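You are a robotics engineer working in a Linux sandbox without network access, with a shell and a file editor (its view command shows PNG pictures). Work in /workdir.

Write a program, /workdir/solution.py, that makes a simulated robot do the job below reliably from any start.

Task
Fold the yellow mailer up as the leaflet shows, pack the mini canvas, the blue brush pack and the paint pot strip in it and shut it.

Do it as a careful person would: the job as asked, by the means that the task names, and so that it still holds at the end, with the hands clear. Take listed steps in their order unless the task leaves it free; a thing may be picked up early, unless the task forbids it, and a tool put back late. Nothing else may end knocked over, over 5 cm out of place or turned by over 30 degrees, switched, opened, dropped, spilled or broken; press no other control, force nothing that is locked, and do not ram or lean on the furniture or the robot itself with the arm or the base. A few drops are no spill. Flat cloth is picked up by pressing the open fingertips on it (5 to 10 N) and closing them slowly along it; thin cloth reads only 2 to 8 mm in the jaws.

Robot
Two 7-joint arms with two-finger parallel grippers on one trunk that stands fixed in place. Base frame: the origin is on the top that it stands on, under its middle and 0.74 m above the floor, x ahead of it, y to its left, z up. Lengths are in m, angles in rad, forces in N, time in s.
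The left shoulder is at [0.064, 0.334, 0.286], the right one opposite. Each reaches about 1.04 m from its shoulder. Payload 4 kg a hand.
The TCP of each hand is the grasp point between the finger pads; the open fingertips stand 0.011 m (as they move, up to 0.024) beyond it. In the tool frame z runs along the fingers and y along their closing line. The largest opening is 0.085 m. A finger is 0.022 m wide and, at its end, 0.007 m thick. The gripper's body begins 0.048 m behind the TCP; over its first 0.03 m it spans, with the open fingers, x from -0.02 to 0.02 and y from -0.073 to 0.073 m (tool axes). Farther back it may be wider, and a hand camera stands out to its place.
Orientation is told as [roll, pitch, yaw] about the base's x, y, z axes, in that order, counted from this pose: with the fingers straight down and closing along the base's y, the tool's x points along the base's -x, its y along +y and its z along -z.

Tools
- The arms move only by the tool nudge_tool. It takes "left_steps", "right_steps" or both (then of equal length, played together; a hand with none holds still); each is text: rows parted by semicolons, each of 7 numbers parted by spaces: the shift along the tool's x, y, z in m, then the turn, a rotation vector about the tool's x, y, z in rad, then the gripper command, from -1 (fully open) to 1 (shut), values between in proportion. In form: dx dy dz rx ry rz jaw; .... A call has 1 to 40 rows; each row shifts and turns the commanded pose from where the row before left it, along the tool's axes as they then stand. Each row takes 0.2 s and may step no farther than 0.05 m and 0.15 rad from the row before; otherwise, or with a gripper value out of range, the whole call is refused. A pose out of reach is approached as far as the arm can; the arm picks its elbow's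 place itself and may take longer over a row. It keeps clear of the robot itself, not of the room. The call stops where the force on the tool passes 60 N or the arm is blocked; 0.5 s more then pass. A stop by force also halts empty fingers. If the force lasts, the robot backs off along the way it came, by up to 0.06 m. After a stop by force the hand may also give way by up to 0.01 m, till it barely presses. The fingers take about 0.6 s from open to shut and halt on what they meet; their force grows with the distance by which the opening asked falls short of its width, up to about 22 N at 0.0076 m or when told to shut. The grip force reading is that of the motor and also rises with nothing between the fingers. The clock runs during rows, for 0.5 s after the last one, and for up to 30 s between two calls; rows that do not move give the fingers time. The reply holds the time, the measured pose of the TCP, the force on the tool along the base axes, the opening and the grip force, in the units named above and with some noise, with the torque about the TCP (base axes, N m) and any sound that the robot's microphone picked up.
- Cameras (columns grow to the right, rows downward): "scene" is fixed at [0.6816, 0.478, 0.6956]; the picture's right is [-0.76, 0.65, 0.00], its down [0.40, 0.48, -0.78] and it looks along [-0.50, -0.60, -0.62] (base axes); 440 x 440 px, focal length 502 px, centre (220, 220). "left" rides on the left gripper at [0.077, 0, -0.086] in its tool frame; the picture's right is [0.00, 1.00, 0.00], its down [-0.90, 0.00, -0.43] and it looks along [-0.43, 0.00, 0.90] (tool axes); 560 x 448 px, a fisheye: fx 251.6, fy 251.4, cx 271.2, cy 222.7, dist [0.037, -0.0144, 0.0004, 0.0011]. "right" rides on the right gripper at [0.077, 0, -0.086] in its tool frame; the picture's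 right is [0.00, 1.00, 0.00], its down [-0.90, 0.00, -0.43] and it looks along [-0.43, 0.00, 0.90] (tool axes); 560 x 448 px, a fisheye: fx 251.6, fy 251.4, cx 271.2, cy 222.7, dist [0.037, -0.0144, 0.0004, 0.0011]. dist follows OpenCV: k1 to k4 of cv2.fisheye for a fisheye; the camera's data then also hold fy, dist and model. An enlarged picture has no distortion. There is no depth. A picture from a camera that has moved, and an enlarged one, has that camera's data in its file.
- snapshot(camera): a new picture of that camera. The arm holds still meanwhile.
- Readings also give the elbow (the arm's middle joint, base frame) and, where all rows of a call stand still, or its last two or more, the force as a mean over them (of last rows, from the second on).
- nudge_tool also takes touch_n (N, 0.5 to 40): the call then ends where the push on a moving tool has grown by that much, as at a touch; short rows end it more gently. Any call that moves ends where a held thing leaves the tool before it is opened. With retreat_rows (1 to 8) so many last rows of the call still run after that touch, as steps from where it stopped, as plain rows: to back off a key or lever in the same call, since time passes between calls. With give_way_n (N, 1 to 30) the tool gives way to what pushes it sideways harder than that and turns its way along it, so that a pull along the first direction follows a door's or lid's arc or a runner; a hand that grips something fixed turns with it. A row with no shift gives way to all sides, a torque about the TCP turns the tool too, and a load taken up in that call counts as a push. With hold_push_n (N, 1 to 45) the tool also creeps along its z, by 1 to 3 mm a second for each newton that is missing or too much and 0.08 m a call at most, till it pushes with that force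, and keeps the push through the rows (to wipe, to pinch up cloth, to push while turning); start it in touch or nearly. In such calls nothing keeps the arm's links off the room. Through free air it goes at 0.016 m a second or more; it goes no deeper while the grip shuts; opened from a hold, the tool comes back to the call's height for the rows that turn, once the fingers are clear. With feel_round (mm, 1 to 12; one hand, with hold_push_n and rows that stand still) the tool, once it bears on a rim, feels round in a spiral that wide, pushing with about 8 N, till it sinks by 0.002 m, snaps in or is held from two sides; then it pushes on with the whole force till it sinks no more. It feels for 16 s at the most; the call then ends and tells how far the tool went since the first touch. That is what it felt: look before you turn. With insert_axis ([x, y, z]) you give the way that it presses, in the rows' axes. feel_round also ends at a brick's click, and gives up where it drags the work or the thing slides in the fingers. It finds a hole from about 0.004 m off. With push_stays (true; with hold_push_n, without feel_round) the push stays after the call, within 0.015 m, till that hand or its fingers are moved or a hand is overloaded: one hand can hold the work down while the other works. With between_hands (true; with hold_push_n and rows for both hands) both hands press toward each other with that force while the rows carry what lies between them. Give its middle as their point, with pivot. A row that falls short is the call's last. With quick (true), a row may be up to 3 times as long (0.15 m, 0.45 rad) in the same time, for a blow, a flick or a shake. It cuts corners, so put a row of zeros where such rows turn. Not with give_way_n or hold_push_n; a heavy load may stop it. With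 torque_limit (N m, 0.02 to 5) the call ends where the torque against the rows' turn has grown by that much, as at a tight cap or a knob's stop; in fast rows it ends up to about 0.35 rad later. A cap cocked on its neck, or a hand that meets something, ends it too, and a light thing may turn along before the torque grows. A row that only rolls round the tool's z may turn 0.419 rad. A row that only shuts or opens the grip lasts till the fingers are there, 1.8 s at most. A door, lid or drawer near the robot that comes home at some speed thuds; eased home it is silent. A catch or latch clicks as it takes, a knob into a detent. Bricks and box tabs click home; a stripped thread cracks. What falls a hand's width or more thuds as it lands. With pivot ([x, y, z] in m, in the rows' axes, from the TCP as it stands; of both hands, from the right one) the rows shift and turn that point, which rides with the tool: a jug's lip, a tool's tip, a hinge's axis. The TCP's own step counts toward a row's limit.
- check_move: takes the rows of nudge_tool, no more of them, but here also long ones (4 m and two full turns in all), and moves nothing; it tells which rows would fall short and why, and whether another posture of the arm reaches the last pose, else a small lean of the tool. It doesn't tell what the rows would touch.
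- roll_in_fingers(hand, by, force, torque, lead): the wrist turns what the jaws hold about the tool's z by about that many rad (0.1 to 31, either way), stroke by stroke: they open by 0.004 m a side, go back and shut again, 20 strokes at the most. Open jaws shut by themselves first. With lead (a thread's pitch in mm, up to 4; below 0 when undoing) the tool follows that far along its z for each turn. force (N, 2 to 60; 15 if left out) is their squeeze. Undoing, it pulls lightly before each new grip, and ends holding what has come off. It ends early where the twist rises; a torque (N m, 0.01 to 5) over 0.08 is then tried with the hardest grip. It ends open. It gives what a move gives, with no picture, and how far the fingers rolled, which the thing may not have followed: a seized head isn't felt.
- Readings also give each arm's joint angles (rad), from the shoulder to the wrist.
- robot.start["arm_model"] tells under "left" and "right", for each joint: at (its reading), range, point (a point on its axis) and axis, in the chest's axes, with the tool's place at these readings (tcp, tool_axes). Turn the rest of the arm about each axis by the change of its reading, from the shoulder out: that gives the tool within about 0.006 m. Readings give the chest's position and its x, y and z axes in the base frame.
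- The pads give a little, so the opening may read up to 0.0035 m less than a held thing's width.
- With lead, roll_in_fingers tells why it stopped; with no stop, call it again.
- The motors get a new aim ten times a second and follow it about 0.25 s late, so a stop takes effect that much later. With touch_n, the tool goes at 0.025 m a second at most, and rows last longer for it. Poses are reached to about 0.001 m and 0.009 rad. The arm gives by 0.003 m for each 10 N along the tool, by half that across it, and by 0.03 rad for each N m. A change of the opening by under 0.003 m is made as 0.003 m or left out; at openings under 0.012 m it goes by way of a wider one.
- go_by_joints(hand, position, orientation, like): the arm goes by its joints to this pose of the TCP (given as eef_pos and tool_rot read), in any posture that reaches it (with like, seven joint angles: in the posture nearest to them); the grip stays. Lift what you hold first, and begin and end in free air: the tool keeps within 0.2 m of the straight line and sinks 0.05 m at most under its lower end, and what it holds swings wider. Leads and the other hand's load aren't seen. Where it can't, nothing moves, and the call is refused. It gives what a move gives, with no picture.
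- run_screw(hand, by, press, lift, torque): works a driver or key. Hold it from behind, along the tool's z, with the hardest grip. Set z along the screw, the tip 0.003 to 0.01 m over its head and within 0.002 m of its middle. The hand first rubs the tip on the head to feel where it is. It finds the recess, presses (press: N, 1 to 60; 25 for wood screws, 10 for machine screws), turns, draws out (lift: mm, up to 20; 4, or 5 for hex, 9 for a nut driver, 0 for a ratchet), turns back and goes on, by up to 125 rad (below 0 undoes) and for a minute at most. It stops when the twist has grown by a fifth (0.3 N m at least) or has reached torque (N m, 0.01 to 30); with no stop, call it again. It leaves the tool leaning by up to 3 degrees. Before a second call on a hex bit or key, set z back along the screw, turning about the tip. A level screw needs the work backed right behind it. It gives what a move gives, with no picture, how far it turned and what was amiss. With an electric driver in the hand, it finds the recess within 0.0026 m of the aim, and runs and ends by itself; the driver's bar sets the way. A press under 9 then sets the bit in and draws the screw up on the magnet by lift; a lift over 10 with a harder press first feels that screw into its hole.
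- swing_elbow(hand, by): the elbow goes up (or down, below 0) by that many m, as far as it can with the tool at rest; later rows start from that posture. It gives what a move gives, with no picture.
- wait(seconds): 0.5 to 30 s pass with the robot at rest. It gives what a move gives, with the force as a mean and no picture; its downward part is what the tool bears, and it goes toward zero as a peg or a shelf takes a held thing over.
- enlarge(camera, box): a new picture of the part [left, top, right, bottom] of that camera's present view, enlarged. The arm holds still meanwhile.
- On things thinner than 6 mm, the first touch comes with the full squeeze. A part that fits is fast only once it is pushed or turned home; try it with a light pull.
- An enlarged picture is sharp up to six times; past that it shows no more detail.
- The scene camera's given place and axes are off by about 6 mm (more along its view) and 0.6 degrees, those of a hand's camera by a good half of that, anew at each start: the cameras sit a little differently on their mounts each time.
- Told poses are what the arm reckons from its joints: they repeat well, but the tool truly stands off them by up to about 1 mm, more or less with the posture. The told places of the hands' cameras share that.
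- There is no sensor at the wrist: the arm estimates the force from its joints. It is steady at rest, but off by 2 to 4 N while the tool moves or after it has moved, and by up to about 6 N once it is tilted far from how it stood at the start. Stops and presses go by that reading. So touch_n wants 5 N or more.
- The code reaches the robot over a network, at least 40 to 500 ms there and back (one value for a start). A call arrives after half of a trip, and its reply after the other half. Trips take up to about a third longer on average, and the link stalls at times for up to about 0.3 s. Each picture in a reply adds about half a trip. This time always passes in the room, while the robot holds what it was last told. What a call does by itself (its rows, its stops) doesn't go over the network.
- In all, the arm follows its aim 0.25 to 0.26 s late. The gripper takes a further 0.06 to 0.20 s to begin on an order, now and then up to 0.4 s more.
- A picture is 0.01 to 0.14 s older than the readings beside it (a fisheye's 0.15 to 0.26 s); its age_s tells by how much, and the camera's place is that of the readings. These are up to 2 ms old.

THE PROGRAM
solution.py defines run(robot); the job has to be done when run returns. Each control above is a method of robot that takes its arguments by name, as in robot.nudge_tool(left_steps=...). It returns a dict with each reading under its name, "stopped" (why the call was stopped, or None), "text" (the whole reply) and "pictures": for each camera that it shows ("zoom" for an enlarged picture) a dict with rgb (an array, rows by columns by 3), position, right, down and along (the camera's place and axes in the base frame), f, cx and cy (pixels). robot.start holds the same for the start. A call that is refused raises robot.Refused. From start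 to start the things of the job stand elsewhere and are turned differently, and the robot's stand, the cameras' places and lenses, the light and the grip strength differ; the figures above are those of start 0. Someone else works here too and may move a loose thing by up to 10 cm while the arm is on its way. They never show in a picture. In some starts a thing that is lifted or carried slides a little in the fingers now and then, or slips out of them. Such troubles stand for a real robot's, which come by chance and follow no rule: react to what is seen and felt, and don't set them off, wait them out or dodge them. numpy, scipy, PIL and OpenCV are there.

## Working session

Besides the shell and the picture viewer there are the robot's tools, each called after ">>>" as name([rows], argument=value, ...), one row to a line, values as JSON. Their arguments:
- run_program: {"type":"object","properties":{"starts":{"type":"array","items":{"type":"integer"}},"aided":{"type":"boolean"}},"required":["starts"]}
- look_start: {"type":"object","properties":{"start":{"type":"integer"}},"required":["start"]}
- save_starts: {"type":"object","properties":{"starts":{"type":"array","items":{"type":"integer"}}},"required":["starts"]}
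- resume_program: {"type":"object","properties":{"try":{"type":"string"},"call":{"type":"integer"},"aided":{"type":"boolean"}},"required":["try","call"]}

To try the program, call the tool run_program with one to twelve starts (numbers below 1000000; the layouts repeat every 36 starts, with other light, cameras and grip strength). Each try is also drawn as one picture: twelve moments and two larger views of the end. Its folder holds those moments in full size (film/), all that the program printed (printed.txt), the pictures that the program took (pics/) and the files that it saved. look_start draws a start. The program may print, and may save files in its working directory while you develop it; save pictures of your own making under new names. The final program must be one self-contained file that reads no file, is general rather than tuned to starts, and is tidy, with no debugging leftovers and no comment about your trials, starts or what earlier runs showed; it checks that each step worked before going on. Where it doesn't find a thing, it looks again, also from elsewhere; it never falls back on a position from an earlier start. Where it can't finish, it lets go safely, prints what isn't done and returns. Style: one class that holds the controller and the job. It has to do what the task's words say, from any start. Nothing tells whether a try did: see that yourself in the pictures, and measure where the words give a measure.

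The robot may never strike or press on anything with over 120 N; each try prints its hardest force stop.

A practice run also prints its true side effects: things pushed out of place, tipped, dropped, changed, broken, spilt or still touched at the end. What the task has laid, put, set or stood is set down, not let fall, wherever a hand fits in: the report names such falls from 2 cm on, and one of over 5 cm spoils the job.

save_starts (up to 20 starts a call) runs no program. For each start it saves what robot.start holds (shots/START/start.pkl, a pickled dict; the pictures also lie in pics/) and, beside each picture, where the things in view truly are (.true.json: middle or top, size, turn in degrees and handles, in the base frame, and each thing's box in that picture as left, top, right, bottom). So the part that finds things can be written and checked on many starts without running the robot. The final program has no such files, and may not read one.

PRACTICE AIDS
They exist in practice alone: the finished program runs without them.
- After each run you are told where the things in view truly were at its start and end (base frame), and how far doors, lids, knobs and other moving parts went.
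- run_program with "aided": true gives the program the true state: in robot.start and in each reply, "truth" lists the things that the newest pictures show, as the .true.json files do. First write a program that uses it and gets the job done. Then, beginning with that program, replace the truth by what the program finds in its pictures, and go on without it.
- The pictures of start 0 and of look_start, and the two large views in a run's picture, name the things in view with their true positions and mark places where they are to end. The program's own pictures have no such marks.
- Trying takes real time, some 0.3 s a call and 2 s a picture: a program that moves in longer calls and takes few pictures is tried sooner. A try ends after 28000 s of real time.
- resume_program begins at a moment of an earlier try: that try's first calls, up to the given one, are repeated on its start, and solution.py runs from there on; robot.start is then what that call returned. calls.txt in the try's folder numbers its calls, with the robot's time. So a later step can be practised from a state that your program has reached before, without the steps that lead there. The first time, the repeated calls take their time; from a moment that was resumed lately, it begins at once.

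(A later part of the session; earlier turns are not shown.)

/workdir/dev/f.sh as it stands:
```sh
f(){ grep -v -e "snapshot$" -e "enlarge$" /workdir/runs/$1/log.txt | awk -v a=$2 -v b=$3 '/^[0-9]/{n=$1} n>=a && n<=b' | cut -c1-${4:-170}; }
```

>>> run_program(starts=[37,43,40,44,49,60,69,66], aided=true)

```text
start 37: the program ran to its end; ended at 392 s after 210 calls; force stops 0; side effects: none; picture: runs/044_start37/film.png
truly, at the start (base frame, m): yellow mailer middle [0.242, -0.121, 0.002], turned 80.0 degrees; mini canvas middle [0.17, 0.305, 0.008], turned -151.0 degrees; yellow mailer inside top [0.238, -0.121, 0.003], turned 80.0 degrees; blue brush pack middle [0.229, -0.551, 0.008], turned 88.0 degrees; paint pot strip middle [0.098, 0.169, 0.009], turned 122.0 degrees; yellow mailer right front ear middle [0.362, -0.011, 0.002], turned to -0.0 degrees (shut 90.0, open 0.0); yellow mailer right inner wall middle [0.279, 0.098, 0.002], turned to 0.0 degrees (shut 90.0, open 0.0); yellow mailer right wall top middle [0.272, 0.058, 0.002], turned to 0.0 degrees (shut 90.0, open 0.0); yellow mailer right outer wall middle [0.265, 0.018, 0.002], turned to -0.0 degrees (shut 90.0, open 0.0); yellow mailer front wall middle [0.342, -0.138, 0.002], turned to 0.0 degrees (shut 90.0, open 0.0); yellow mailer left front ear middle [0.319, -0.265, 0.002], turned to -0.0 degrees (shut 90.0, open 0.0); yellow mailer left inner wall middle [0.205, -0.34, 0.002], turned to 0.0 degrees (shut 90.0, open 0.0); yellow mailer right back ear middle [0.164, 0.023, 0.002], turned to 0.0 degrees (shut 90.0, open 0.0); yellow mailer left wall top middle [0.211, -0.301, 0.002], turned to 0.0 degrees (shut 90.0, open 0.0); yellow mailer left outer wall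 middle [0.218, -0.26, 0.002], turned to -0.0 degrees (shut 90.0, open 0.0); yellow mailer back wall middle [0.141, -0.104, 0.002], turned to -0.0 degrees (shut 90.0, open 0.0)
truly, at the end (base frame, m): yellow mailer middle [0.343, -0.137, 0.002], turned 90.0 degrees; mini canvas middle [0.17, 0.305, 0.008], turned -151.0 degrees; yellow mailer inside top [0.339, -0.137, 0.003], turned 90.0 degrees; blue brush pack middle [0.229, -0.551, 0.008], turned 88.0 degrees; paint pot strip middle [0.098, 0.169, 0.009], turned 122.0 degrees; yellow mailer left inner wall middle [0.344, -0.318, 0.09], turned to 12.8 degrees (shut 90.0, open 0.0); yellow mailer left wall top middle [0.344, -0.297, 0.056], turned to 2.0 degrees (shut 90.0, open 0.0); yellow mailer left front ear middle [0.393, -0.235, 0.046], turned to 93.7 degrees (shut 90.0, open 0.0); yellow mailer right front ear middle [0.425, -0.008, 0.033], turned to -13.2 degrees (shut 90.0, open 0.0); yellow mailer left back ear middle [0.243, -0.238, 0.031], turned to 89.9 degrees (shut 90.0, open 0.0); yellow mailer front wall middle [0.42, -0.136, 0.036], turned to 69.7 degrees (shut 90.0, open 0.0); yellow mailer left outer wall middle [0.344, -0.267, 0.028], turned to 43.9 degrees (shut 90.0, open 0.0); yellow mailer back wall middle [0.241, -0.138, 0.002], turned to 0.0 degrees (shut 90.0, open 0.0); yellow mailer right outer wall middle [0.342, 0.004, 0.002], turned to 0.0 degrees (shut 90.0, open 0.0); yellow mailer right wall top middle [0.341, 0.045, 0.002], turned to -0.1 degrees (shut 90.0, open 0.0); yellow mailer right inner wall middle [0.341, 0.085, 0.002], turned to -0.0 degrees (shut 90.0, open 0.0)
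truly, parts that move: yellow mailer right front ear turns from 90 (shut) to 0 (open) degrees: -0 at the start, -27.9 to -0 on the way, -13.2 at the end; yellow mailer right inner wall turns from 90 (shut) to 0 (open) degrees: 0 at the start, 0 to 0 on the way, -0 at the end; yellow mailer right wall top turns from 90 (shut) to 0 (open) degrees: 0 at the start, -0.1 to 0 on the way, -0.1 at the end; yellow mailer right outer wall turns from 90 (shut) to 0 (open) degrees: -0 at the start, -0 to 0.1 on the way, 0 at the end; yellow mailer front wall turns from 90 (shut) to 0 (open) degrees: 0 at the start, 0 to 147.1 on the way, 69.7 at the end; yellow mailer left front ear turns from 90 (shut) to 0 (open) degrees: -0 at the start, -27.9 to 157.5 on the way, 93.7 at the end; yellow mailer left inner wall turns from 90 (shut) to 0 (open) degrees: 0 at the start, 0 to 20.4 on the way, 12.8 at the end; yellow mailer right back ear turns from 90 (shut) to 0 (open) degrees: 0 at the start, 0 to 0.2 on the way, 0.2 at the end

start 43: the program ran to its end; ended at 535 s after 269 calls; force stops 0; side effects: none; picture: runs/044_start43/film.png
truly, at the start (base frame, m): yellow mailer middle [0.265, -0.14, 0.002], turned 92.0 degrees; mini canvas middle [0.324, 0.194, 0.008], turned -138.0 degrees; yellow mailer inside top [0.261, -0.141, 0.003], turned 92.0 degrees; blue brush pack middle [0.186, -0.63, 0.008], turned 108.0 degrees; paint pot strip middle [0.041, 0.128, 0.009], turned -30.0 degrees; yellow mailer right front ear middle [0.362, -0.009, 0.002], turned to -0.0 degrees (shut 90.0, open 0.0); yellow mailer front wall middle [0.367, -0.137, 0.002], turned to 0.0 degrees (shut 90.0, open 0.0); yellow mailer right outer wall middle [0.261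, 0.001, 0.002], turned to -0.0 degrees (shut 90.0, open 0.0); yellow mailer right wall top middle [0.26, 0.041, 0.002], turned to 0.0 degrees (shut 90.0, open 0.0); yellow mailer right inner wall middle [0.259, 0.082, 0.002], turned to 0.0 degrees (shut 90.0, open 0.0); yellow mailer right back ear middle [0.161, -0.015, 0.002], turned to 0.0 degrees (shut 90.0, open 0.0); yellow mailer left front ear middle [0.369, -0.266, 0.002], turned to -0.0 degrees (shut 90.0, open 0.0); yellow mailer back wall middle [0.164, -0.143, 0.002], turned to -0.0 degrees (shut 90.0, open 0.0); yellow mailer left inner wall middle [0.272, -0.362, 0.002], turned to 0.0 degrees (shut 90.0, open 0.0); yellow mailer left wall top middle [0.271, -0.322, 0.002], turned to 0.0 degrees (shut 90.0, open 0.0); yellow mailer left outer wall middle [0.269, -0.281, 0.002], turned to -0.0 degrees (shut 90.0, open 0.0)
truly, at the end (base frame, m): yellow mailer middle [0.376, -0.15, 0.033], turned 90.0 degrees; mini canvas middle [0.279, 0.235, 0.008], turned -135.0 degrees; yellow mailer inside top [0.372, -0.15, 0.032], turned 90.0 degrees; blue brush pack middle [0.186, -0.63, 0.008], turned 108.0 degrees; paint pot strip middle [0.041, 0.128, 0.009], turned -30.0 degrees; yellow mailer right front ear middle [0.396, -0.051, 0.095], turned to 93.1 degrees (shut 90.0, open 0.0); yellow mailer front wall middle [0.424, -0.149, 0.101], turned to 71.4 degrees (shut 90.0, open 0.0); yellow mailer right inner wall middle [0.335, 0.039, 0.104], turned to 13.0 degrees (shut 90.0, open 0.0); yellow mailer left front ear middle [0.397, -0.25, 0.095], turned to 89.2 degrees (shut 90.0, open 0.0); yellow mailer right wall top middle [0.351, 0.015, 0.076], turned to 0.8 degrees (shut 90.0, open 0.0); yellow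 mailer right outer wall middle [0.363, -0.017, 0.054], turned to 38.9 degrees (shut 90.0, open 0.0); yellow mailer left inner wall middle [0.334, -0.334, 0.108], turned to 15.0 degrees (shut 90.0, open 0.0); yellow mailer left wall top middle [0.351, -0.312, 0.078], turned to 2.2 degrees (shut 90.0, open 0.0); yellow mailer left outer wall middle [0.364, -0.281, 0.055], turned to 41.3 degrees (shut 90.0, open 0.0); yellow mailer right back ear middle [0.284, -0.05, 0.031], turned to 89.2 degrees (shut 90.0, open 0.0); yellow mailer left back ear middle [0.285, -0.251, 0.031], turned to 89.2 degrees (shut 90.0, open 0.0)
truly, parts that move: yellow mailer right front ear turns from 90 (shut) to 0 (open) degrees: -0 at the start, -26.6 to 157.1 on the way, 93.1 at the end; yellow mailer front wall turns from 90 (shut) to 0 (open) degrees: 0 at the start, 0 to 146.2 on the way, 71.4 at the end; yellow mailer right outer wall turns from 90 (shut) to 0 (open) degrees: -0 at the start, -0 to 79.7 on the way, 38.9 at the end; yellow mailer right wall top turns from 90 (shut) to 0 (open) degrees: 0 at the start, 0 to 14.6 on the way, 0.8 at the end; yellow mailer right inner wall turns from 90 (shut) to 0 (open) degrees: 0 at the start, 0 to 20.1 on the way, 13 at the end; yellow mailer right back ear turns from 90 (shut) to 0 (open) degrees: 0 at the start, 0 to 164.2 on the way, 89.2 at the end; yellow mailer left front ear turns from 90 (shut) to 0 (open) degrees: -0 at the start, -26.6 to 155.7 on the way, 89.2 at the end; yellow mailer back wall turns from 90 (shut) to 0 (open) degrees: -0 at the start, -0 to 76.2 on the way, 29.9 at the end

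start 40: the program ran to its end; ended at 144 s after 71 calls; force stops 1, the hardest at 60 N; side effects: none; picture: runs/044_start40/film.png
truly, at the start (base frame, m): yellow mailer middle [0.157, 0.109, 0.002], turned -95.0 degrees; mini canvas middle [0.431, -0.129, 0.008], turned -9.0 degrees; yellow mailer inside top [0.161, 0.108, 0.003], turned -95.0 degrees; blue brush pack middle [0.212, 0.65, 0.008], turned -137.0 degrees; paint pot strip middle [0.07, -0.23, 0.009], turned 178.0 degrees; yellow mailer tuck flap middle [0.453, 0.084, 0.002], turned to -0.0 degrees (shut 90.0, open 0.0); leaflet middle [0.5, 0.615, 0.133], turned -93.0 degrees; yellow mailer lid middle [0.358, 0.092, 0.002], turned to -0.0 degrees (shut 90.0, open 0.0); yellow mailer right lid wing middle [0.348, -0.028, 0.002], turned to 0.0 degrees (shut 90.0, open 0.0); yellow mailer left lid wing middle [0.368, 0.212, 0.002], turned to 0.0 degrees (shut 90.0, open 0.0); yellow mailer back wall middle [0.258, 0.1, 0.002], turned to -0.0 degrees (shut 90.0, open 0.0); yellow mailer right back ear middle [0.246, -0.028, 0.002], turned to 0.0 degrees (shut 90.0, open 0.0); yellow mailer left back ear middle [0.267, 0.229, 0.002], turned to 0.0 degrees (shut 90.0, open 0.0); yellow mailer right outer wall middle [0.145, -0.032, 0.002], turned to -0.0 degrees (shut 90.0, open 0.0); yellow mailer left outer wall middle [0.169, 0.249, 0.002], turned to -0.0 degrees (shut 90.0, open 0.0); yellow mailer right wall top middle [0.142, -0.072, 0.002], turned to 0.0 degrees (shut 90.0, open 0.0)
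truly, at the end (base frame, m): yellow mailer middle [0.206, 0.166, 0.002], turned -68.0 degrees; mini canvas middle [0.456, -0.167, 0.008], turned -22.0 degrees; yellow mailer inside top [0.21, 0.167, 0.003], turned -68.0 degrees; blue brush pack middle [0.212, 0.65, 0.008], turned -137.0 degrees; paint pot strip middle [0.52, 0.292, 0.012], turned -15.0 degrees; leaflet middle [0.5, 0.615, 0.133], turned -93.0 degrees; yellow mailer left lid wing middle [0.348, 0.352, 0.002], turned to 0.1 degrees (shut 90.0, open 0.0); yellow mailer right lid wing middle [0.438, 0.129, 0.002], turned to 0.0 degrees (shut 90.0, open 0.0); yellow mailer left back ear middle [0.251, 0.323, 0.002], turned to 0.0 degrees (shut 90.0, open 0.0); yellow mailer tuck flap middle [0.482, 0.276, 0.002], turned to -0.2 degrees (shut 90.0, open 0.0); yellow mailer left inner wall middle [0.123, 0.372, 0.002], turned to 0.0 degrees (shut 90.0, open 0.0); yellow mailer left wall top middle [0.138, 0.334, 0.002], turned to 0.0 degrees (shut 90.0, open 0.0); yellow mailer lid middle [0.393, 0.241, 0.002], turned to 0.1 degrees (shut 90.0, open 0.0); yellow mailer right back ear middle [0.347, 0.083, 0.002], turned to 0.0 degrees (shut 90.0, open 0.0); yellow mailer left outer wall middle [0.154, 0.297, 0.002], turned to 0.0 degrees (shut 90.0, open 0.0)
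truly, parts that move: yellow mailer tuck flap turns from 90 (shut) to 0 (open) degrees: -0 at the start, -0.2 to -0 on the way, -0.2 at the end; yellow mailer lid turns from 90 (shut) to 0 (open) degrees: -0 at the start, -0 to 0.1 on the way, 0.1 at the end; yellow mailer right lid wing turns from 90 (shut) to 0 (open) degrees: 0 at the start, 0 to 0 on the way, 0 at the end; yellow mailer left lid wing turns from 90 (shut) to 0 (open) degrees: 0 at the start, 0 to 0.1 on the way, 0.1 at the end; yellow mailer back wall turns from 90 (shut) to 0 (open) degrees: -0 at the start, -0 to -0 on the way, -0 at the end; yellow mailer right back ear turns from 90 (shut) to 0 (open) degrees: 0 at the start, 0 to 0 on the way, 0 at the end; yellow mailer left back ear turns from 90 (shut) to 0 (open) degrees: 0 at the start, 0 to 0 on the way, 0 at the end; yellow mailer right outer wall turns from 90 (shut) to 0 (open) degrees: -0 at the start, -0 to -0 on the way, -0 at the end

start 44: the program ran to its end; ended at 326 s after 137 calls; force stops 0; side effects: none; picture: runs/044_start44/film.png
truly, at the start (base frame, m): yellow mailer middle [0.345, -0.197, 0.002], turned 94.0 degrees; mini canvas middle [0.012, 0.147, 0.008], turned 63.0 degrees; yellow mailer inside top [0.341, -0.198, 0.003], turned 94.0 degrees; blue brush pack middle [0.234, -0.572, 0.008], turned 86.0 degrees; paint pot strip middle [0.278, 0.128, 0.009], turned -149.0 degrees; yellow mailer right front ear middle [0.436, -0.062, 0.002], turned to -0.0 degrees (shut 90.0, open 0.0); yellow mailer left inner wall middle [0.361, -0.419, 0.002], turned to 0.0 degrees (shut 90.0, open 0.0); yellow mailer left wall top middle [0.358, -0.379, 0.002], turned to 0.0 degrees (shut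 90.0, open 0.0); yellow mailer front wall middle [0.446, -0.19, 0.002], turned to 0.0 degrees (shut 90.0, open 0.0); yellow mailer right wall top middle [0.332, -0.016, 0.002], turned to 0.0 degrees (shut 90.0, open 0.0); yellow mailer right outer wall middle [0.335, -0.057, 0.002], turned to -0.0 degrees (shut 90.0, open 0.0); yellow mailer right inner wall middle [0.329, 0.024, 0.002], turned to 0.0 degrees (shut 90.0, open 0.0); yellow mailer left outer wall middle [0.355, -0.338, 0.002], turned to -0.0 degrees (shut 90.0, open 0.0); yellow mailer left front ear middle [0.454, -0.319, 0.002], turned to -0.0 degrees (shut 90.0, open 0.0); yellow mailer left back ear middle [0.254, -0.333, 0.002], turned to 0.0 degrees (shut 90.0, open 0.0); yellow mailer right back ear middle [0.236, -0.076, 0.002], turned to 0.0 degrees (shut 90.0, open 0.0)
truly, at the end (base frame, m): yellow mailer middle [0.387, -0.147, 0.002], turned 91.0 degrees; mini canvas middle [0.012, 0.147, 0.008], turned 63.0 degrees; yellow mailer inside top [0.383, -0.147, 0.003], turned 91.0 degrees; blue brush pack middle [0.234, -0.572, 0.008], turned 86.0 degrees; paint pot strip middle [0.203, 0.156, 0.009], turned -89.0 degrees; yellow mailer left front ear middle [0.438, -0.244, 0.045], turned to 94.4 degrees (shut 90.0, open 0.0); yellow mailer front wall middle [0.464, -0.146, 0.037], turned to 70.3 degrees (shut 90.0, open 0.0); yellow mailer right front ear middle [0.467, -0.018, 0.034], turned to -11.4 degrees (shut 90.0, open 0.0); yellow mailer back wall middle [0.286, -0.149, 0.002], turned to 0.0 degrees (shut 90.0, open 0.0); yellow mailer left outer wall middle [0.39, -0.288, 0.002], turned to 0.0 degrees (shut 90.0, open 0.0); yellow mailer right outer wall middle [0.385, -0.006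, 0.002], turned to 0.0 degrees (shut 90.0, open 0.0); yellow mailer right back ear middle [0.285, -0.02, 0.002], turned to 0.2 degrees (shut 90.0, open 0.0); yellow mailer left wall top middle [0.39, -0.329, 0.002], turned to 0.0 degrees (shut 90.0, open 0.0); yellow mailer right wall top middle [0.385, 0.035, 0.002], turned to -0.0 degrees (shut 90.0, open 0.0); yellow mailer left inner wall middle [0.391, -0.369, 0.002], turned to -0.0 degrees (shut 90.0, open 0.0); yellow mailer left back ear middle [0.289, -0.277, 0.002], turned to 0.4 degrees (shut 90.0, open 0.0)
truly, parts that move: yellow mailer right front ear turns from 90 (shut) to 0 (open) degrees: -0 at the start, -25.9 to -0 on the way, -11.4 at the end; yellow mailer left inner wall turns from 90 (shut) to 0 (open) degrees: 0 at the start, 0 to 0 on the way, -0 at the end; yellow mailer left wall top turns from 90 (shut) to 0 (open) degrees: 0 at the start, 0 to 0 on the way, 0 at the end; yellow mailer front wall turns from 90 (shut) to 0 (open) degrees: 0 at the start, 0 to 146 on the way, 70.3 at the end; yellow mailer right wall top turns from 90 (shut) to 0 (open) degrees: 0 at the start, 0 to 0 on the way, -0 at the end; yellow mailer right outer wall turns from 90 (shut) to 0 (open) degrees: -0 at the start, -0 to 0.1 on the way, 0 at the end; yellow mailer right inner wall turns from 90 (shut) to 0 (open) degrees: 0 at the start, 0 to 0 on the way, 0 at the end; yellow mailer left outer wall turns from 90 (shut) to 0 (open) degrees: -0 at the start, -0 to -0 on the way, 0 at the end

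start 49: the program ran to its end; ended at 195 s after 73 calls; force stops 0; side effects: none; picture: runs/044_start49/film.png
truly, at the start (base frame, m): yellow mailer middle [0.205, 0.135, 0.002], turned -58.0 degrees; mini canvas middle [0.241, -0.249, 0.008], turned 165.0 degrees; yellow mailer inside top [0.209, 0.137, 0.003], turned -58.0 degrees; blue brush pack middle [0.041, 0.644, 0.008], turned 139.0 degrees; paint pot strip middle [0.122, -0.157, 0.009], turned -125.0 degrees; leaflet middle [0.403, 0.598, 0.133], turned -96.0 degrees; yellow mailer right back ear middle [0.359, 0.079, 0.002], turned to 0.0 degrees (shut 90.0, open 0.0); yellow mailer right wall top middle [0.302, -0.019, 0.002], turned to 0.0 degrees (shut 90.0, open 0.0); yellow mailer right outer wall middle [0.28, 0.015, 0.002], turned to -0.0 degrees (shut 90.0, open 0.0); yellow mailer right inner wall middle [0.323, -0.054, 0.002], turned to 0.0 degrees (shut 90.0, open 0.0); yellow mailer right lid wing middle [0.44, 0.14, 0.002], turned to 0.0 degrees (shut 90.0, open 0.0); yellow mailer back wall middle [0.292, 0.189, 0.002], turned to -0.0 degrees (shut 90.0, open 0.0); yellow mailer right front ear middle [0.189, -0.028, 0.002], turned to -0.0 degrees (shut 90.0, open 0.0); yellow mailer lid middle [0.376, 0.242, 0.002], turned to -0.0 degrees (shut 90.0, open 0.0); yellow mailer left lid wing middle [0.312, 0.344, 0.002], turned to 0.0 degrees (shut 90.0, open 0.0); yellow mailer front wall middle [0.12, 0.081, 0.002], turned to 0.0 degrees (shut 90.0, open 0.0)
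truly, at the end (base frame, m): yellow mailer middle [0.205, 0.135, 0.002], turned -58.0 degrees; mini canvas middle [0.561, 0.393, 0.008], turned -135.0 degrees; yellow mailer inside top [0.209, 0.137, 0.003], turned -58.0 degrees; blue brush pack middle [0.041, 0.644, 0.008], turned 139.0 degrees; paint pot strip middle [0.122, -0.157, 0.009], turned -125.0 degrees; leaflet middle [0.403, 0.598, 0.133], turned -96.0 degrees; leaflet middle [0.463, -0.77, 0.133], turned -90.0 degrees; yellow mailer left lid wing middle [0.312, 0.344, 0.002], turned to 0.0 degrees (shut 90.0, open 0.0); yellow mailer tuck flap middle [0.458, 0.293, 0.002], turned to -0.0 degrees (shut 90.0, open 0.0); yellow mailer left back ear middle [0.222, 0.297, 0.002], turned to 0.0 degrees (shut 90.0, open 0.0); canvas ledge middle [0.144, -0.685, 0.011], turned -180.0 degrees; yellow mailer lid middle [0.376, 0.242, 0.002], turned to -0.0 degrees (shut 90.0, open 0.0); easel head rail middle [0.144, -0.76, 0.007], turned 0.0 degrees
truly, parts that move: yellow mailer right back ear turns from 90 (shut) to 0 (open) degrees: 0 at the start, 0 to 0 on the way, 0 at the end; yellow mailer right wall top turns from 90 (shut) to 0 (open) degrees: 0 at the start, 0 to 0 on the way, 0 at the end; yellow mailer right outer wall turns from 90 (shut) to 0 (open) degrees: -0 at the start, -0 to -0 on the way, -0 at the end; yellow mailer right inner wall turns from 90 (shut) to 0 (open) degrees: 0 at the start, 0 to 0 on the way, 0 at the end; yellow mailer right lid wing turns from 90 (shut) to 0 (open) degrees: 0 at the start, 0 to 0 on the way, 0 at the end; yellow mailer back wall turns from 90 (shut) to 0 (open) degrees: -0 at the start, -0 to -0 on the way, -0 at the end; yellow mailer right front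 ear turns from 90 (shut) to 0 (open) degrees: -0 at the start, -0 to -0 on the way, -0 at the end; yellow mailer lid turns from 90 (shut) to 0 (open) degrees: -0 at the start, -0 to -0 on the way, -0 at the end

start 60: the program ran to its end; ended at 124 s after 59 calls; force stops 0; side effects: none; picture: runs/044_start60/film.png
truly, at the start (base frame, m): yellow mailer middle [0.192, -0.088, 0.002], turned 67.0 degrees; mini canvas middle [-0.003, 0.204, 0.008], turned -159.0 degrees; yellow mailer inside top [0.188, -0.086, 0.003], turned 67.0 degrees; blue brush pack middle [0.301, -0.429, 0.008], turned -155.0 degrees; paint pot strip middle [0.248, 0.214, 0.009], turned 128.0 degrees; yellow mailer right front ear middle [0.335, -0.008, 0.002], turned to -0.0 degrees (shut 90.0, open 0.0); yellow mailer right inner wall middle [0.279, 0.117, 0.002], turned to 0.0 degrees (shut 90.0, open 0.0); yellow mailer right wall top middle [0.263, 0.08, 0.002], turned to 0.0 degrees (shut 90.0, open 0.0); yellow mailer right outer wall middle [0.247, 0.042, 0.002], turned to -0.0 degrees (shut 90.0, open 0.0); yellow mailer front wall middle [0.285, -0.127, 0.002], turned to 0.0 degrees (shut 90.0, open 0.0); yellow mailer left front ear middle [0.234, -0.246, 0.002], turned to -0.0 degrees (shut 90.0, open 0.0); yellow mailer right back ear middle [0.15, 0.07, 0.002], turned to 0.0 degrees (shut 90.0, open 0.0); yellow mailer back wall middle [0.099, -0.048, 0.002], turned to -0.0 degrees (shut 90.0, open 0.0); yellow mailer left wall top middle [0.121, -0.255, 0.002], turned to 0.0 degrees (shut 90.0, open 0.0); yellow mailer left inner wall middle [0.105, -0.292, 0.002], turned to 0.0 degrees (shut 90.0, open 0.0); yellow mailer left outer wall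 middle [0.137, -0.218, 0.002], turned to -0.0 degrees (shut 90.0, open 0.0)
truly, at the end (base frame, m): yellow mailer middle [0.191, -0.089, 0.002], turned 67.0 degrees; mini canvas middle [-0.003, 0.204, 0.008], turned -159.0 degrees; yellow mailer inside top [0.187, -0.087, 0.003], turned 67.0 degrees; blue brush pack middle [0.281, -0.504, 0.008], turned 135.0 degrees; paint pot strip middle [0.179, 0.275, 0.009], turned 90.0 degrees; yellow mailer right inner wall middle [0.277, 0.116, 0.002], turned to 0.0 degrees (shut 90.0, open 0.0); yellow mailer right back ear middle [0.148, 0.069, 0.002], turned to 0.0 degrees (shut 90.0, open 0.0); yellow mailer right wall top middle [0.261, 0.079, 0.002], turned to 0.0 degrees (shut 90.0, open 0.0); yellow mailer right lid wing middle [0.051, 0.1, 0.002], turned to 0.0 degrees (shut 90.0, open 0.0); yellow mailer right outer wall middle [0.245, 0.041, 0.002], turned to 0.0 degrees (shut 90.0, open 0.0); yellow mailer right front ear middle [0.333, -0.009, 0.002], turned to 0.0 degrees (shut 90.0, open 0.0); yellow mailer lid middle [0.005, -0.011, 0.002], turned to 0.0 degrees (shut 90.0, open 0.0); yellow mailer back wall middle [0.097, -0.049, 0.002], turned to -0.0 degrees (shut 90.0, open 0.0); yellow mailer tuck flap middle [-0.084, 0.026, 0.002], turned to -0.0 degrees (shut 90.0, open 0.0); canvas ledge middle [0.206, 0.735, 0.011], turned 0.0 degrees; easel head rail middle [0.206, 0.81, 0.007], turned 180.0 degrees
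truly, parts that move: yellow mailer right front ear turns from 90 (shut) to 0 (open) degrees: -0 at the start, -0 to -0 on the way, 0 at the end; yellow mailer right inner wall turns from 90 (shut) to 0 (open) degrees: 0 at the start, 0 to 0 on the way, 0 at the end; yellow mailer right wall top turns from 90 (shut) to 0 (open) degrees: 0 at the start, 0 to 0 on the way, 0 at the end; yellow mailer right outer wall turns from 90 (shut) to 0 (open) degrees: -0 at the start, -0 to -0 on the way, 0 at the end; yellow mailer front wall turns from 90 (shut) to 0 (open) degrees: 0 at the start, 0 to 0 on the way, 0 at the end; yellow mailer left front ear turns from 90 (shut) to 0 (open) degrees: -0 at the start, -0 to -0 on the way, -0 at the end; yellow mailer right back ear turns from 90 (shut) to 0 (open) degrees: 0 at the start, 0 to 0 on the way, 0 at the end; yellow mailer back wall turns from 90 (shut) to 0 (open) degrees: -0 at the start, -0 to -0 on the way, -0 at the end

start 69: the program ran to its end; ended at 143 s after 60 calls; force stops 0; side effects: none; picture: runs/044_start69/film.png
truly, at the start (base frame, m): yellow mailer middle [0.163, -0.17, 0.002], turned -88.0 degrees; mini canvas middle [0.348, -0.404, 0.008], turned 148.0 degrees; yellow mailer inside top [0.167, -0.169, 0.003], turned -88.0 degrees; blue brush pack middle [0.215, 0.231, 0.008], turned 123.0 degrees; paint pot strip middle [0.07, -0.551, 0.009], turned -44.0 degrees; yellow mailer left lid wing middle [0.361, -0.043, 0.002], turned to 0.0 degrees (shut 90.0, open 0.0); yellow mailer left back ear middle [0.259, -0.037, 0.002], turned to 0.0 degrees (shut 90.0, open 0.0); yellow mailer lid middle [0.365, -0.163, 0.002], turned to -0.0 degrees (shut 90.0, open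 0.0); yellow mailer tuck flap middle [0.461, -0.16, 0.002], turned to -0.0 degrees (shut 90.0, open 0.0); yellow mailer back wall middle [0.265, -0.166, 0.002], turned to -0.0 degrees (shut 90.0, open 0.0); yellow mailer left outer wall middle [0.159, -0.029, 0.002], turned to -0.0 degrees (shut 90.0, open 0.0); yellow mailer left wall top middle [0.157, 0.012, 0.002], turned to 0.0 degrees (shut 90.0, open 0.0); yellow mailer left inner wall middle [0.156, 0.052, 0.002], turned to 0.0 degrees (shut 90.0, open 0.0); leaflet middle [0.435, 0.295, 0.133], turned -86.0 degrees; yellow mailer right lid wing middle [0.369, -0.283, 0.002], turned to 0.0 degrees (shut 90.0, open 0.0); yellow mailer right back ear middle [0.268, -0.295, 0.002], turned to 0.0 degrees (shut 90.0, open 0.0)
truly, at the end (base frame, m): yellow mailer middle [0.163, -0.17, 0.002], turned -88.0 degrees; mini canvas middle [0.281, -0.547, 0.008], turned 135.0 degrees; yellow mailer inside top [0.167, -0.169, 0.003], turned -88.0 degrees; blue brush pack middle [0.217, 0.315, 0.008], turned 45.0 degrees; paint pot strip middle [0.07, -0.551, 0.009], turned -44.0 degrees; leaflet middle [0.435, 0.295, 0.133], turned -86.0 degrees; yellow mailer left inner wall middle [0.156, 0.052, 0.002], turned to 0.0 degrees (shut 90.0, open 0.0); yellow mailer left wall top middle [0.157, 0.012, 0.002], turned to 0.0 degrees (shut 90.0, open 0.0)
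truly, parts that move: yellow mailer left lid wing turns from 90 (shut) to 0 (open) degrees: 0 at the start, 0 to 0 on the way, 0 at the end; yellow mailer left back ear turns from 90 (shut) to 0 (open) degrees: 0 at the start, 0 to 0 on the way, 0 at the end; yellow mailer lid turns from 90 (shut) to 0 (open) degrees: -0 at the start, -0 to -0 on the way, -0 at the end; yellow mailer tuck flap turns from 90 (shut) to 0 (open) degrees: -0 at the start, -0 to -0 on the way, -0 at the end; yellow mailer back wall turns from 90 (shut) to 0 (open) degrees: -0 at the start, -0 to -0 on the way, -0 at the end; yellow mailer left outer wall turns from 90 (shut) to 0 (open) degrees: -0 at the start, -0 to -0 on the way, -0 at the end; yellow mailer left wall top turns from 90 (shut) to 0 (open) degrees: 0 at the start, 0 to 0 on the way, 0 at the end; yellow mailer left inner wall turns from 90 (shut) to 0 (open) degrees: 0 at the start, 0 to 0 on the way, 0 at the end

start 66: the program ran to its end; ended at 363 s after 189 calls; force stops 0; side effects: none; picture: runs/044_start66/film.png
truly, at the start (base frame, m): yellow mailer middle [0.201, -0.171, 0.002], turned 71.0 degrees; mini canvas middle [0.06, 0.161, 0.008], turned -119.0 degrees; yellow mailer inside top [0.197, -0.169, 0.003], turned 71.0 degrees; blue brush pack middle [0.324, -0.505, 0.008], turned 75.0 degrees; paint pot strip middle [0.294, 0.168, 0.009], turned -70.0 degrees; yellow mailer right front ear middle [0.337, -0.08, 0.002], turned to -0.0 degrees (shut 90.0, open 0.0); yellow mailer right inner wall middle [0.272, 0.04, 0.002], turned to 0.0 degrees (shut 90.0, open 0.0); yellow mailer right wall top middle [0.259, 0.002, 0.002], turned to 0.0 degrees (shut 90.0, open 0.0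); yellow mailer right outer wall middle [0.246, -0.037, 0.002], turned to -0.0 degrees (shut 90.0, open 0.0); yellow mailer front wall middle [0.297, -0.203, 0.002], turned to 0.0 degrees (shut 90.0, open 0.0); yellow mailer left front ear middle [0.255, -0.325, 0.002], turned to -0.0 degrees (shut 90.0, open 0.0)
truly, at the end (base frame, m): yellow mailer middle [0.381, -0.141, 0.002], turned 90.0 degrees; mini canvas middle [0.06, 0.161, 0.008], turned -119.0 degrees; yellow mailer inside top [0.377, -0.141, 0.003], turned 90.0 degrees; blue brush pack middle [0.3, -0.564, 0.008], turned 135.0 degrees; paint pot strip middle [0.319, 0.253, 0.009], turned 45.0 degrees; yellow mailer left front ear middle [0.429, -0.239, 0.045], turned to 94.0 degrees (shut 90.0, open 0.0); yellow mailer front wall middle [0.457, -0.141, 0.037], turned to 71.4 degrees (shut 90.0, open 0.0); yellow mailer right front ear middle [0.463, -0.013, 0.034], turned to -12.8 degrees (shut 90.0, open 0.0); yellow mailer back wall middle [0.28, -0.141, 0.002], turned to 0.0 degrees (shut 90.0, open 0.0); yellow mailer left outer wall middle [0.381, -0.282, 0.002], turned to 0.0 degrees (shut 90.0, open 0.0); yellow mailer right outer wall middle [0.382, 0.0, 0.002], turned to 0.1 degrees (shut 90.0, open 0.0); yellow mailer right back ear middle [0.282, -0.012, 0.002], turned to 0.3 degrees (shut 90.0, open 0.0); yellow mailer left wall top middle [0.381, -0.323, 0.002], turned to -0.0 degrees (shut 90.0, open 0.0); yellow mailer right wall top middle [0.382, 0.041, 0.002], turned to -0.0 degrees (shut 90.0, open 0.0); yellow mailer left inner wall middle [0.381, -0.363, 0.002], turned to 0.0 degrees (shut 90.0, open 0.0); yellow mailer left back ear middle [0.281, -0.269, 0.002], turned to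 0.2 degrees (shut 90.0, open 0.0)
truly, parts that move: yellow mailer right front ear turns from 90 (shut) to 0 (open) degrees: -0 at the start, -27.9 to -0 on the way, -12.8 at the end; yellow mailer right inner wall turns from 90 (shut) to 0 (open) degrees: 0 at the start, 0 to 0 on the way, 0 at the end; yellow mailer right wall top turns from 90 (shut) to 0 (open) degrees: 0 at the start, 0 to 0 on the way, -0 at the end; yellow mailer right outer wall turns from 90 (shut) to 0 (open) degrees: -0 at the start, -0 to 0.1 on the way, 0.1 at the end; yellow mailer front wall turns from 90 (shut) to 0 (open) degrees: 0 at the start, 0 to 147.1 on the way, 71.4 at the end; yellow mailer left front ear turns from 90 (shut) to 0 (open) degrees: -0 at the start, -27.9 to 157.1 on the way, 94 at the end; yellow mailer left inner wall turns from 90 (shut) to 0 (open) degrees: 0 at the start, 0 to 0 on the way, 0 at the end; yellow mailer left wall top turns from 90 (shut) to 0 (open) degrees: 0 at the start, 0 to 0 on the way, -0 at the end
```

```bash
cd /workdir; tail -3 /tmp/mon.txt; sort -k2 -n /tmp/mon.txt | tail -1; bash dev/s.sh 044 9 | grep -v -e "^[0-9]* real" -e "DONE" -e "^[0-9]* RuntimeError"
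```

```text
== /workdir/runs/044_start37
192 MEASURE ('front ear', 1) 0 true -13.2 [9, 0, 4, 7, 8, 8, 7, 8, 8, 9, 9, 9, 9, 9]
196 FIT approach<fold_front_ear<fold_tray 208 [0.3 0.4 0.3] fw 86/70 rfe 0/-13 lfe 90/94 lwt 6/2 liw 7/13
206 FIT measure<measure<fold_tray 206 [0.9 0.5 0.4] fw 86/70 rfe 90/-13 lfe 90/94 lwt 5/2 liw 7/13
206 FIT measure<measure<fold_tray 206 [1.  0.5 0.4] fw 86/70 rfe 0/-13 lfe 90/94 lwt 6/2 liw 7/13
206 MEASURE ('front ear', 1) 0 true -13.2 [3, 0, 0, 1, 2, 2, 2, 3, 3, 3, 3, 3, 3, 3]
210 PRINT Not done: folding the mailer, packing the three things, shutting it (the fold ('front ear', 1) does not stay).
== /workdir/runs/044_start40
34 CHOSE right [ 0.52  -0.385  0.023] (([ 0.52  , -0.385 ,  4.7124]),) n 10 top 0.07
35 90 put_aside<clear R tip[279 341 47] e[-183 -62 1] F[-2 0 -1] w0.0 STOP stopped in row 6 (right hand): the held thing left the tool; the commanded pose is now the meas
54 CHOSE right [ 0.073 -0.224  0.028] ((0, 45, 20),) n 23 top 0.32
62 CHOSE right [0.517 0.29  0.028] (([0.52 , 0.295, 0.   ]),) n 36 top 0.07
69 142 hover<park R tip[-19 484 314] e[-630 231 3] F[0 0 0] w85.0 STOP stopped in row 12 (right hand): the force on the tool passed its limit at 60 N (the readings are fr
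71 PRINT Not done: folding the mailer, packing the three things, shutting it (the right hand was stopped in row 12 (right hand): the force on the tool passed its limit at
== /workdir/runs/044_start43
250 FIT approach<raise_back_wall<fold_tray 169 [-1.3 -1.   0.1] fw 85/71 rfe 90/93 riw 7/13 liw 9/15
256 FIT measure<measure<raise_back_wall 25 [ 7.7 22.5 -1.3] fw 85/71 bw 72/57 rfe 90/93 rbe 87/90 riw 4/13 liw 5/15
256 FIT measure<measure<raise_back_wall 109 [ 3.7 22.2  0.6] fw 85/71 rfe 90/93 rbe 87/90 riw 5/13 liw 5/15
260 FIT measure<measure<raise_back_wall 93 [ 4.7 22.2  0.6] fw 85/71 rfe 90/93 riw 6/13 liw 5/15
264 FIT measure<measure<raise_back_wall 115 [12.6 23.   0.5] fw 85/71 rfe 90/93 riw 6/13 low 45/41 liw 6/15
269 PRINT Not done: folding the mailer, packing the three things, shutting it (the back wall did not come up).
== /workdir/runs/044_start44
119 MEASURE ('front ear', -1) 30 true 93.3 [13, 12, 26, 5, 0, 1, 5, 6, 6, 8, 13, 14, 18, 20]
123 FIT approach<fold_front_ear<fold_tray 289 [-0.3 -0.3 -0.3] fw 84/70 lfe 30/93
133 FIT measure<measure<fold_tray 288 [-0.7 -0.5 -0.4] fw 84/70 lfe 90/94
133 FIT measure<measure<fold_tray 288 [-0.7 -0.5 -0.4] fw 84/70 lfe 30/94
133 MEASURE ('front ear', -1) 30 true 94.4 [11, 10, 25, 1, 0, 2, 2, 2, 4, 8, 11, 15, 15, 20]
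137 PRINT Not done: folding the mailer, packing the three things, shutting it (the fold ('front ear', -1) does not stay).
== /workdir/runs/044_start49
29 CHOSE left [ 0.242 -0.25   0.023] ((, 0, 0),) n 28 top 0.32
36 CHOSE left [0.56  0.395 0.023] (([0.56 , 0.395, 3.927]),) n 20 top 0.07
73 PRINT Not done: folding the mailer, packing the three things, shutting it (the blue brush pack was not found).
== /workdir/runs/044_start60
35 CHOSE right [ 0.284 -0.509  0.028] (([ 0.28  , -0.505 ,  2.3562]),) n 9 top 0.07
43 CHOSE right [0.237 0.225 0.027] ((0, 0, 0),) n 28 top 0.32
50 CHOSE right [0.18  0.29  0.027] (([0.18  , 0.275 , 1.5708]),) n 9 top 0.07
56 121 rise<hover R tip[343 158 129] e[0 0 -170] F[0 0 -1] w52.9 ['right hand out of reach, approached as far as the arm can: row 1 (row 1: the arm would meet the other a
59 124 rise<let_go R tip[343 158 138] e[0 0 -166] F[0 0 0] w72.9 ['right hand out of reach, approached as far as the arm can: row 1 (row 1: the arm would meet the other a
59 PRINT Not done: folding the mailer, packing the three things, shutting it (the right hand fell short).
== /workdir/runs/044_start66
171 MEASURE ('front ear', -1) 0 true 93.6 [1, 0, 1, 1, 1, 1, 1, 1, 1, 1, 1, 1, 1, 1]
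175 FIT approach<fold_front_ear<fold_tray 219 [ 0.2  0.2 -0.2] fw 85/71 lfe 0/94
185 FIT measure<measure<fold_tray 227 [ 0.2 -0.1 -0.3] fw 85/71 lfe 90/94
185 FIT measure<measure<fold_tray 227 [ 0.2 -0.1 -0.3] fw 85/71 lfe 0/94
185 MEASURE ('front ear', -1) 0 true 94.0 [2, 0, 0, 0, 0, 2, 2, 1, 1, 1, 2, 2, 2, 2]
189 PRINT Not done: folding the mailer, packing the three things, shutting it (the fold ('front ear', -1) does not stay).
== /workdir/runs/044_start69
36 CHOSE right [ 0.28  -0.545  0.023] (([ 0.28  , -0.545 ,  2.3562]),) n 9 top 0.07
44 CHOSE right [0.218 0.231 0.026] ((0, 0, 0),) n 28 top 0.32
51 CHOSE right [0.22  0.315 0.026] (([0.22  , 0.315 , 0.7854]),) n 14 top 0.07
57 139 rise<hover R tip[-482 68 274] e[0 0 -27] F[-2 0 0] w58.9 ['right hand out of reach, approached as far as the arm can: row 4 (row 4: joint 4 at its end (1 is at the
60 143 rise<let_go R tip[-482 68 281] e[0 0 -25] F[-2 1 1] w78.7 ['right hand out of reach, approached as far as the arm can: row 1 (row 1: joint 4 at its end (1 is at th
60 PRINT Not done: folding the mailer, packing the three things, shutting it (the right hand fell short).tail: cannot open '/tmp/mon.txt' for reading: No such file or directory
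sort: cannot read: /tmp/mon.txt: No such file or directory
```

```bash
cd /workdir; . dev/f.sh; for r in 37 43 44 66; do echo == $r; grep -n -e "fw=" -e "MEASURE front" runs/044_start$r/log.txt | cut -c1-200 | head -12; done; echo; grep -e "fw=" -e "MEASURE front" runs/041_start7/log.txt | cut -c1-200 | head; grep -e "fw=" -e "MEASURE front" runs/041_start12/log.txt | cut -c1-200 | head -8
```

```text
== 37
83:67 130 lift_edge<fold_front_wall R tip[-22 -136 42] e[0 -4 0] F[-2 -7 2] w0.0 fw=37
84:68 132 overbend<fold_front_wall R tip[-22 -23 33] e[0 -5 8] F[-2 -8 19] w0.0 fw=144 lfe=-17 rfe=-17
85:69 141 overbend<fold_front_wall wait fw=147 lfe=-28 rfe=-28
86:70 144 overbend<fold_front_wall R tip[-21 -86 61] e[0 1 0] F[-2 0 0] w0.0 fw=87 lfe=-13 rfe=-13
92:MEASURE front 86 true 86.8 [23, 3167, 2882, 2514, 2069, 1518, 1070, 736, 294, 25, 0, 244, 675, 1646]
104:85 172 slide<fold_tray R tip[0 -64 35] e[0 1 0] F[0 0 0] w2.7 fw=90
106:87 175 slide<fold_tray R tip[0 -64 37] e[0 1 0] F[-2 -2 0] w40.1 fw=87 box(342, -140, 90, 0)
146:120 235 overbend<fold_front_ear R tip[-59 -50 49] e[0 0 0] F[-2 -1 1] w4.1 lfe=158 fw=67
148:122 244 overbend<fold_front_ear R tip[-99 -22 51] e[0 1 0] F[-1 0 1] w4.1 lfe=109 fw=71
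205:169 311 approach<fold_front_ear L tip[142 -77 47] e[0 0 0] F[1 0 0] w29.9 rfe=-17 fw=60 box(342, -137, 90, 0)
206:170 312 fold_front_ear<fold_tray L tip[142 -77 46] e[-1 -1 0] F[0 0 -1] w4.1 rfe=-13 fw=68 box(343, -137, 90, 0)
207:171 319 overbend<fold_front_ear L tip[59 -51 49] e[0 -1 0] F[1 0 0] w4.1 fw=70
== 43
133:107 240 lift_edge<fold_front_wall R tip[-21 -136 43] e[1 -4 1] F[1 -3 -3] w0.0 fw=36 box(375, -142, 93, 0)
134:108 242 overbend<fold_front_wall R tip[-21 -23 33] e[1 -5 8] F[-1 -6 18] w0.0 fw=144 lfe=-16 rfe=-16
135:109 251 overbend<fold_front_wall wait fw=146 lfe=-27 rfe=-27
136:110 253 overbend<fold_front_wall R tip[-21 -88 61] e[1 -1 0] F[-1 1 0] w0.0 fw=86 lfe=-12 rfe=-12
142:MEASURE front 86 true 86.3 [62, 4366, 3706, 2895, 2203, 1591, 1096, 673, 161, 0, 121, 338, 658, 1434]
162:132 302 overbend<fold_front_ear R tip[-59 -51 48] e[0 0 0] F[2 3 -1] w4.4 lfe=156 fw=84
242:198 423 overbend<fold_front_ear L tip[60 -51 48] e[1 1 -1] F[1 -1 -1] w4.1 rfe=157 fw=65
244:200 432 overbend<fold_front_ear L tip[101 -24 52] e[1 1 1] F[-1 -2 0] w4.1 rfe=108 fw=71
== 44
88:71 171 lift_edge<fold_front_wall R tip[-23 -135 43] e[-1 -4 0] F[-2 -3 -3] w0.0 fw=36 box(387, -146, 91, 0)
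89:72 174 overbend<fold_front_wall R tip[-23 -23 33] e[-1 -5 8] F[-1 -3 11] w0.0 fw=143 lfe=-14 rfe=-14 box(386, -146, 91, 0)
90:73 183 overbend<fold_front_wall wait fw=146 lfe=-26 rfe=-26
91:74 186 overbend<fold_front_wall R tip[-23 -88 61] e[-1 -1 0] F[0 2 0] w0.0 fw=86 lfe=-12 rfe=-12 box(387, -146, 91, 0)
97:MEASURE front 85 true 86.3 [0, 6737, 6321, 5684, 4848, 4014, 3341, 2190, 418, 70, 41, 99, 573, 1618]
118:97 242 overbend<fold_front_ear R tip[-60 -50 49] e[-1 1 0] F[2 3 -1] w5.6 lfe=153 fw=82
137:112 273 overbend<fold_front_ear R tip[-60 -52 49] e[-1 0 0] F[-1 4 -1] w3.2 lfe=157 fw=65
139:114 283 overbend<fold_front_ear R tip[-100 -24 52] e[0 1 0] F[-1 3 -2] w3.6 lfe=108 fw=70
155:126 304 overbend<fold_front_ear R tip[-59 -53 49] e[0 0 0] F[0 3 -1] w4.8 lfe=158 fw=64
157:128 313 overbend<fold_front_ear R tip[-100 -25 52] e[0 1 0] F[0 1 -1] w4.8 lfe=109 fw=70
== 66
140:111 210 lift_edge<fold_front_wall R tip[-22 -135 43] e[0 -3 1] F[-1 -7 -3] w0.0 fw=38
141:112 213 overbend<fold_front_wall R tip[-22 -22 33] e[0 -4 8] F[-3 -8 18] w0.0 fw=144 lfe=-17 rfe=-17
142:113 221 overbend<fold_front_wall wait fw=147 lfe=-28 rfe=-28
143:114 224 overbend<fold_front_wall R tip[-21 -87 61] e[1 0 0] F[0 -1 -1] w0.0 fw=87 lfe=-13 rfe=-13
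149:MEASURE front 85 true 86.9 [15, 3576, 3222, 2784, 2369, 2009, 1712, 1380, 657, 177, 0, 160, 526, 1206]
160:128 248 slide<fold_tray R tip[0 -64 35] e[0 1 0] F[0 0 0] w2.9 fw=90 box(378, -146, 73, 0)
162:130 251 slide<fold_tray R tip[0 -64 37] e[0 0 0] F[0 0 -1] w40.0 fw=87
185:150 287 overbend<fold_front_ear R tip[-60 -51 49] e[-1 0 0] F[-2 2 2] w4.0 lfe=156 fw=84
203:164 316 overbend<fold_front_ear R tip[-60 -50 49] e[-1 1 0] F[1 0 0] w4.0 lfe=157 fw=66 box(381, -141, 90, 0)
205:166 324 overbend<fold_front_ear R tip[-101 -23 52] e[-1 1 0] F[0 0 0] w4.0 lfe=107 fw=71
221:178 344 overbend<fold_front_ear R tip[-60 -52 49] e[-1 0 0] F[1 1 1] w3.6 lfe=157 fw=65
223:180 353 overbend<fold_front_ear R tip[-101 -24 51] e[-1 0 0] F[-1 -1 -1] w4.0 lfe=107 fw=71

103 193 lift_edge<fold_front_wall R tip[-24 -150 -1] e[-2 -4 2] F[-1 -11 0] w0.0 fw=2 box(378, -140, 92, 0)
104 195 lift_edge<fold_front_wall R tip[-24 -134 44] e[-2 -3 1] F[-3 -8 0] w0.0 fw=38 box(378, -141, 92, 0)
105 198 overbend<fold_front_wall R tip[-22 -21 34] e[0 -3 9] F[-2 -7 18] w0.0 fw=144 lfe=-16 rfe=-16
106 207 overbend<fold_front_wall wait fw=146 lfe=-27 rfe=-27
107 209 overbend<fold_front_wall R tip[-23 -86 62] e[-1 1 1] F[2 -1 0] w0.0 fw=86 lfe=-12 rfe=-12
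MEASURE front 86 true 86.3 [52, 4803, 4174, 3314, 2537, 1889, 1314, 842, 227, 0, 147, 438, 893, 1857]
180 330 overbend<fold_front_ear L tip[61 -53 50] e[2 0 1] F[6 2 3] w3.2 rfe=156 fw=84 box(379, -138, 92, 0)
78 133 lift_edge<fold_front_wall R tip[-21 -136 43] e[1 -4 1] F[0 -5 1] w0.0 fw=36
79 136 overbend<fold_front_wall R tip[-21 -22 33] e[1 -4 8] F[-1 -6 21] w0.0 fw=144 lfe=-17 rfe=-17
80 145 overbend<fold_front_wall wait fw=147 lfe=-28 rfe=-28
81 147 overbend<fold_front_wall R tip[-21 -88 62] e[1 -1 1] F[0 1 2] w0.0 fw=87 lfe=-13 rfe=-13
MEASURE front 85 true 86.8 [0, 3314, 2958, 2553, 2179, 1884, 1637, 1194, 574, 140, 5, 120, 420, 1044]
96 176 slide<fold_tray R tip[0 -64 35] e[0 0 0] F[0 2 1] w2.8 fw=90 box(341, -143, 69, 0)
98 179 slide<fold_tray R tip[0 -64 36] e[0 1 0] F[1 1 2] w40.0 fw=87
117 213 overbend<fold_front_ear R tip[-61 -51 50] e[-2 0 1] F[-3 -1 2] w4.0 lfe=156 fw=84 box(342, -142, 90, 0)
```

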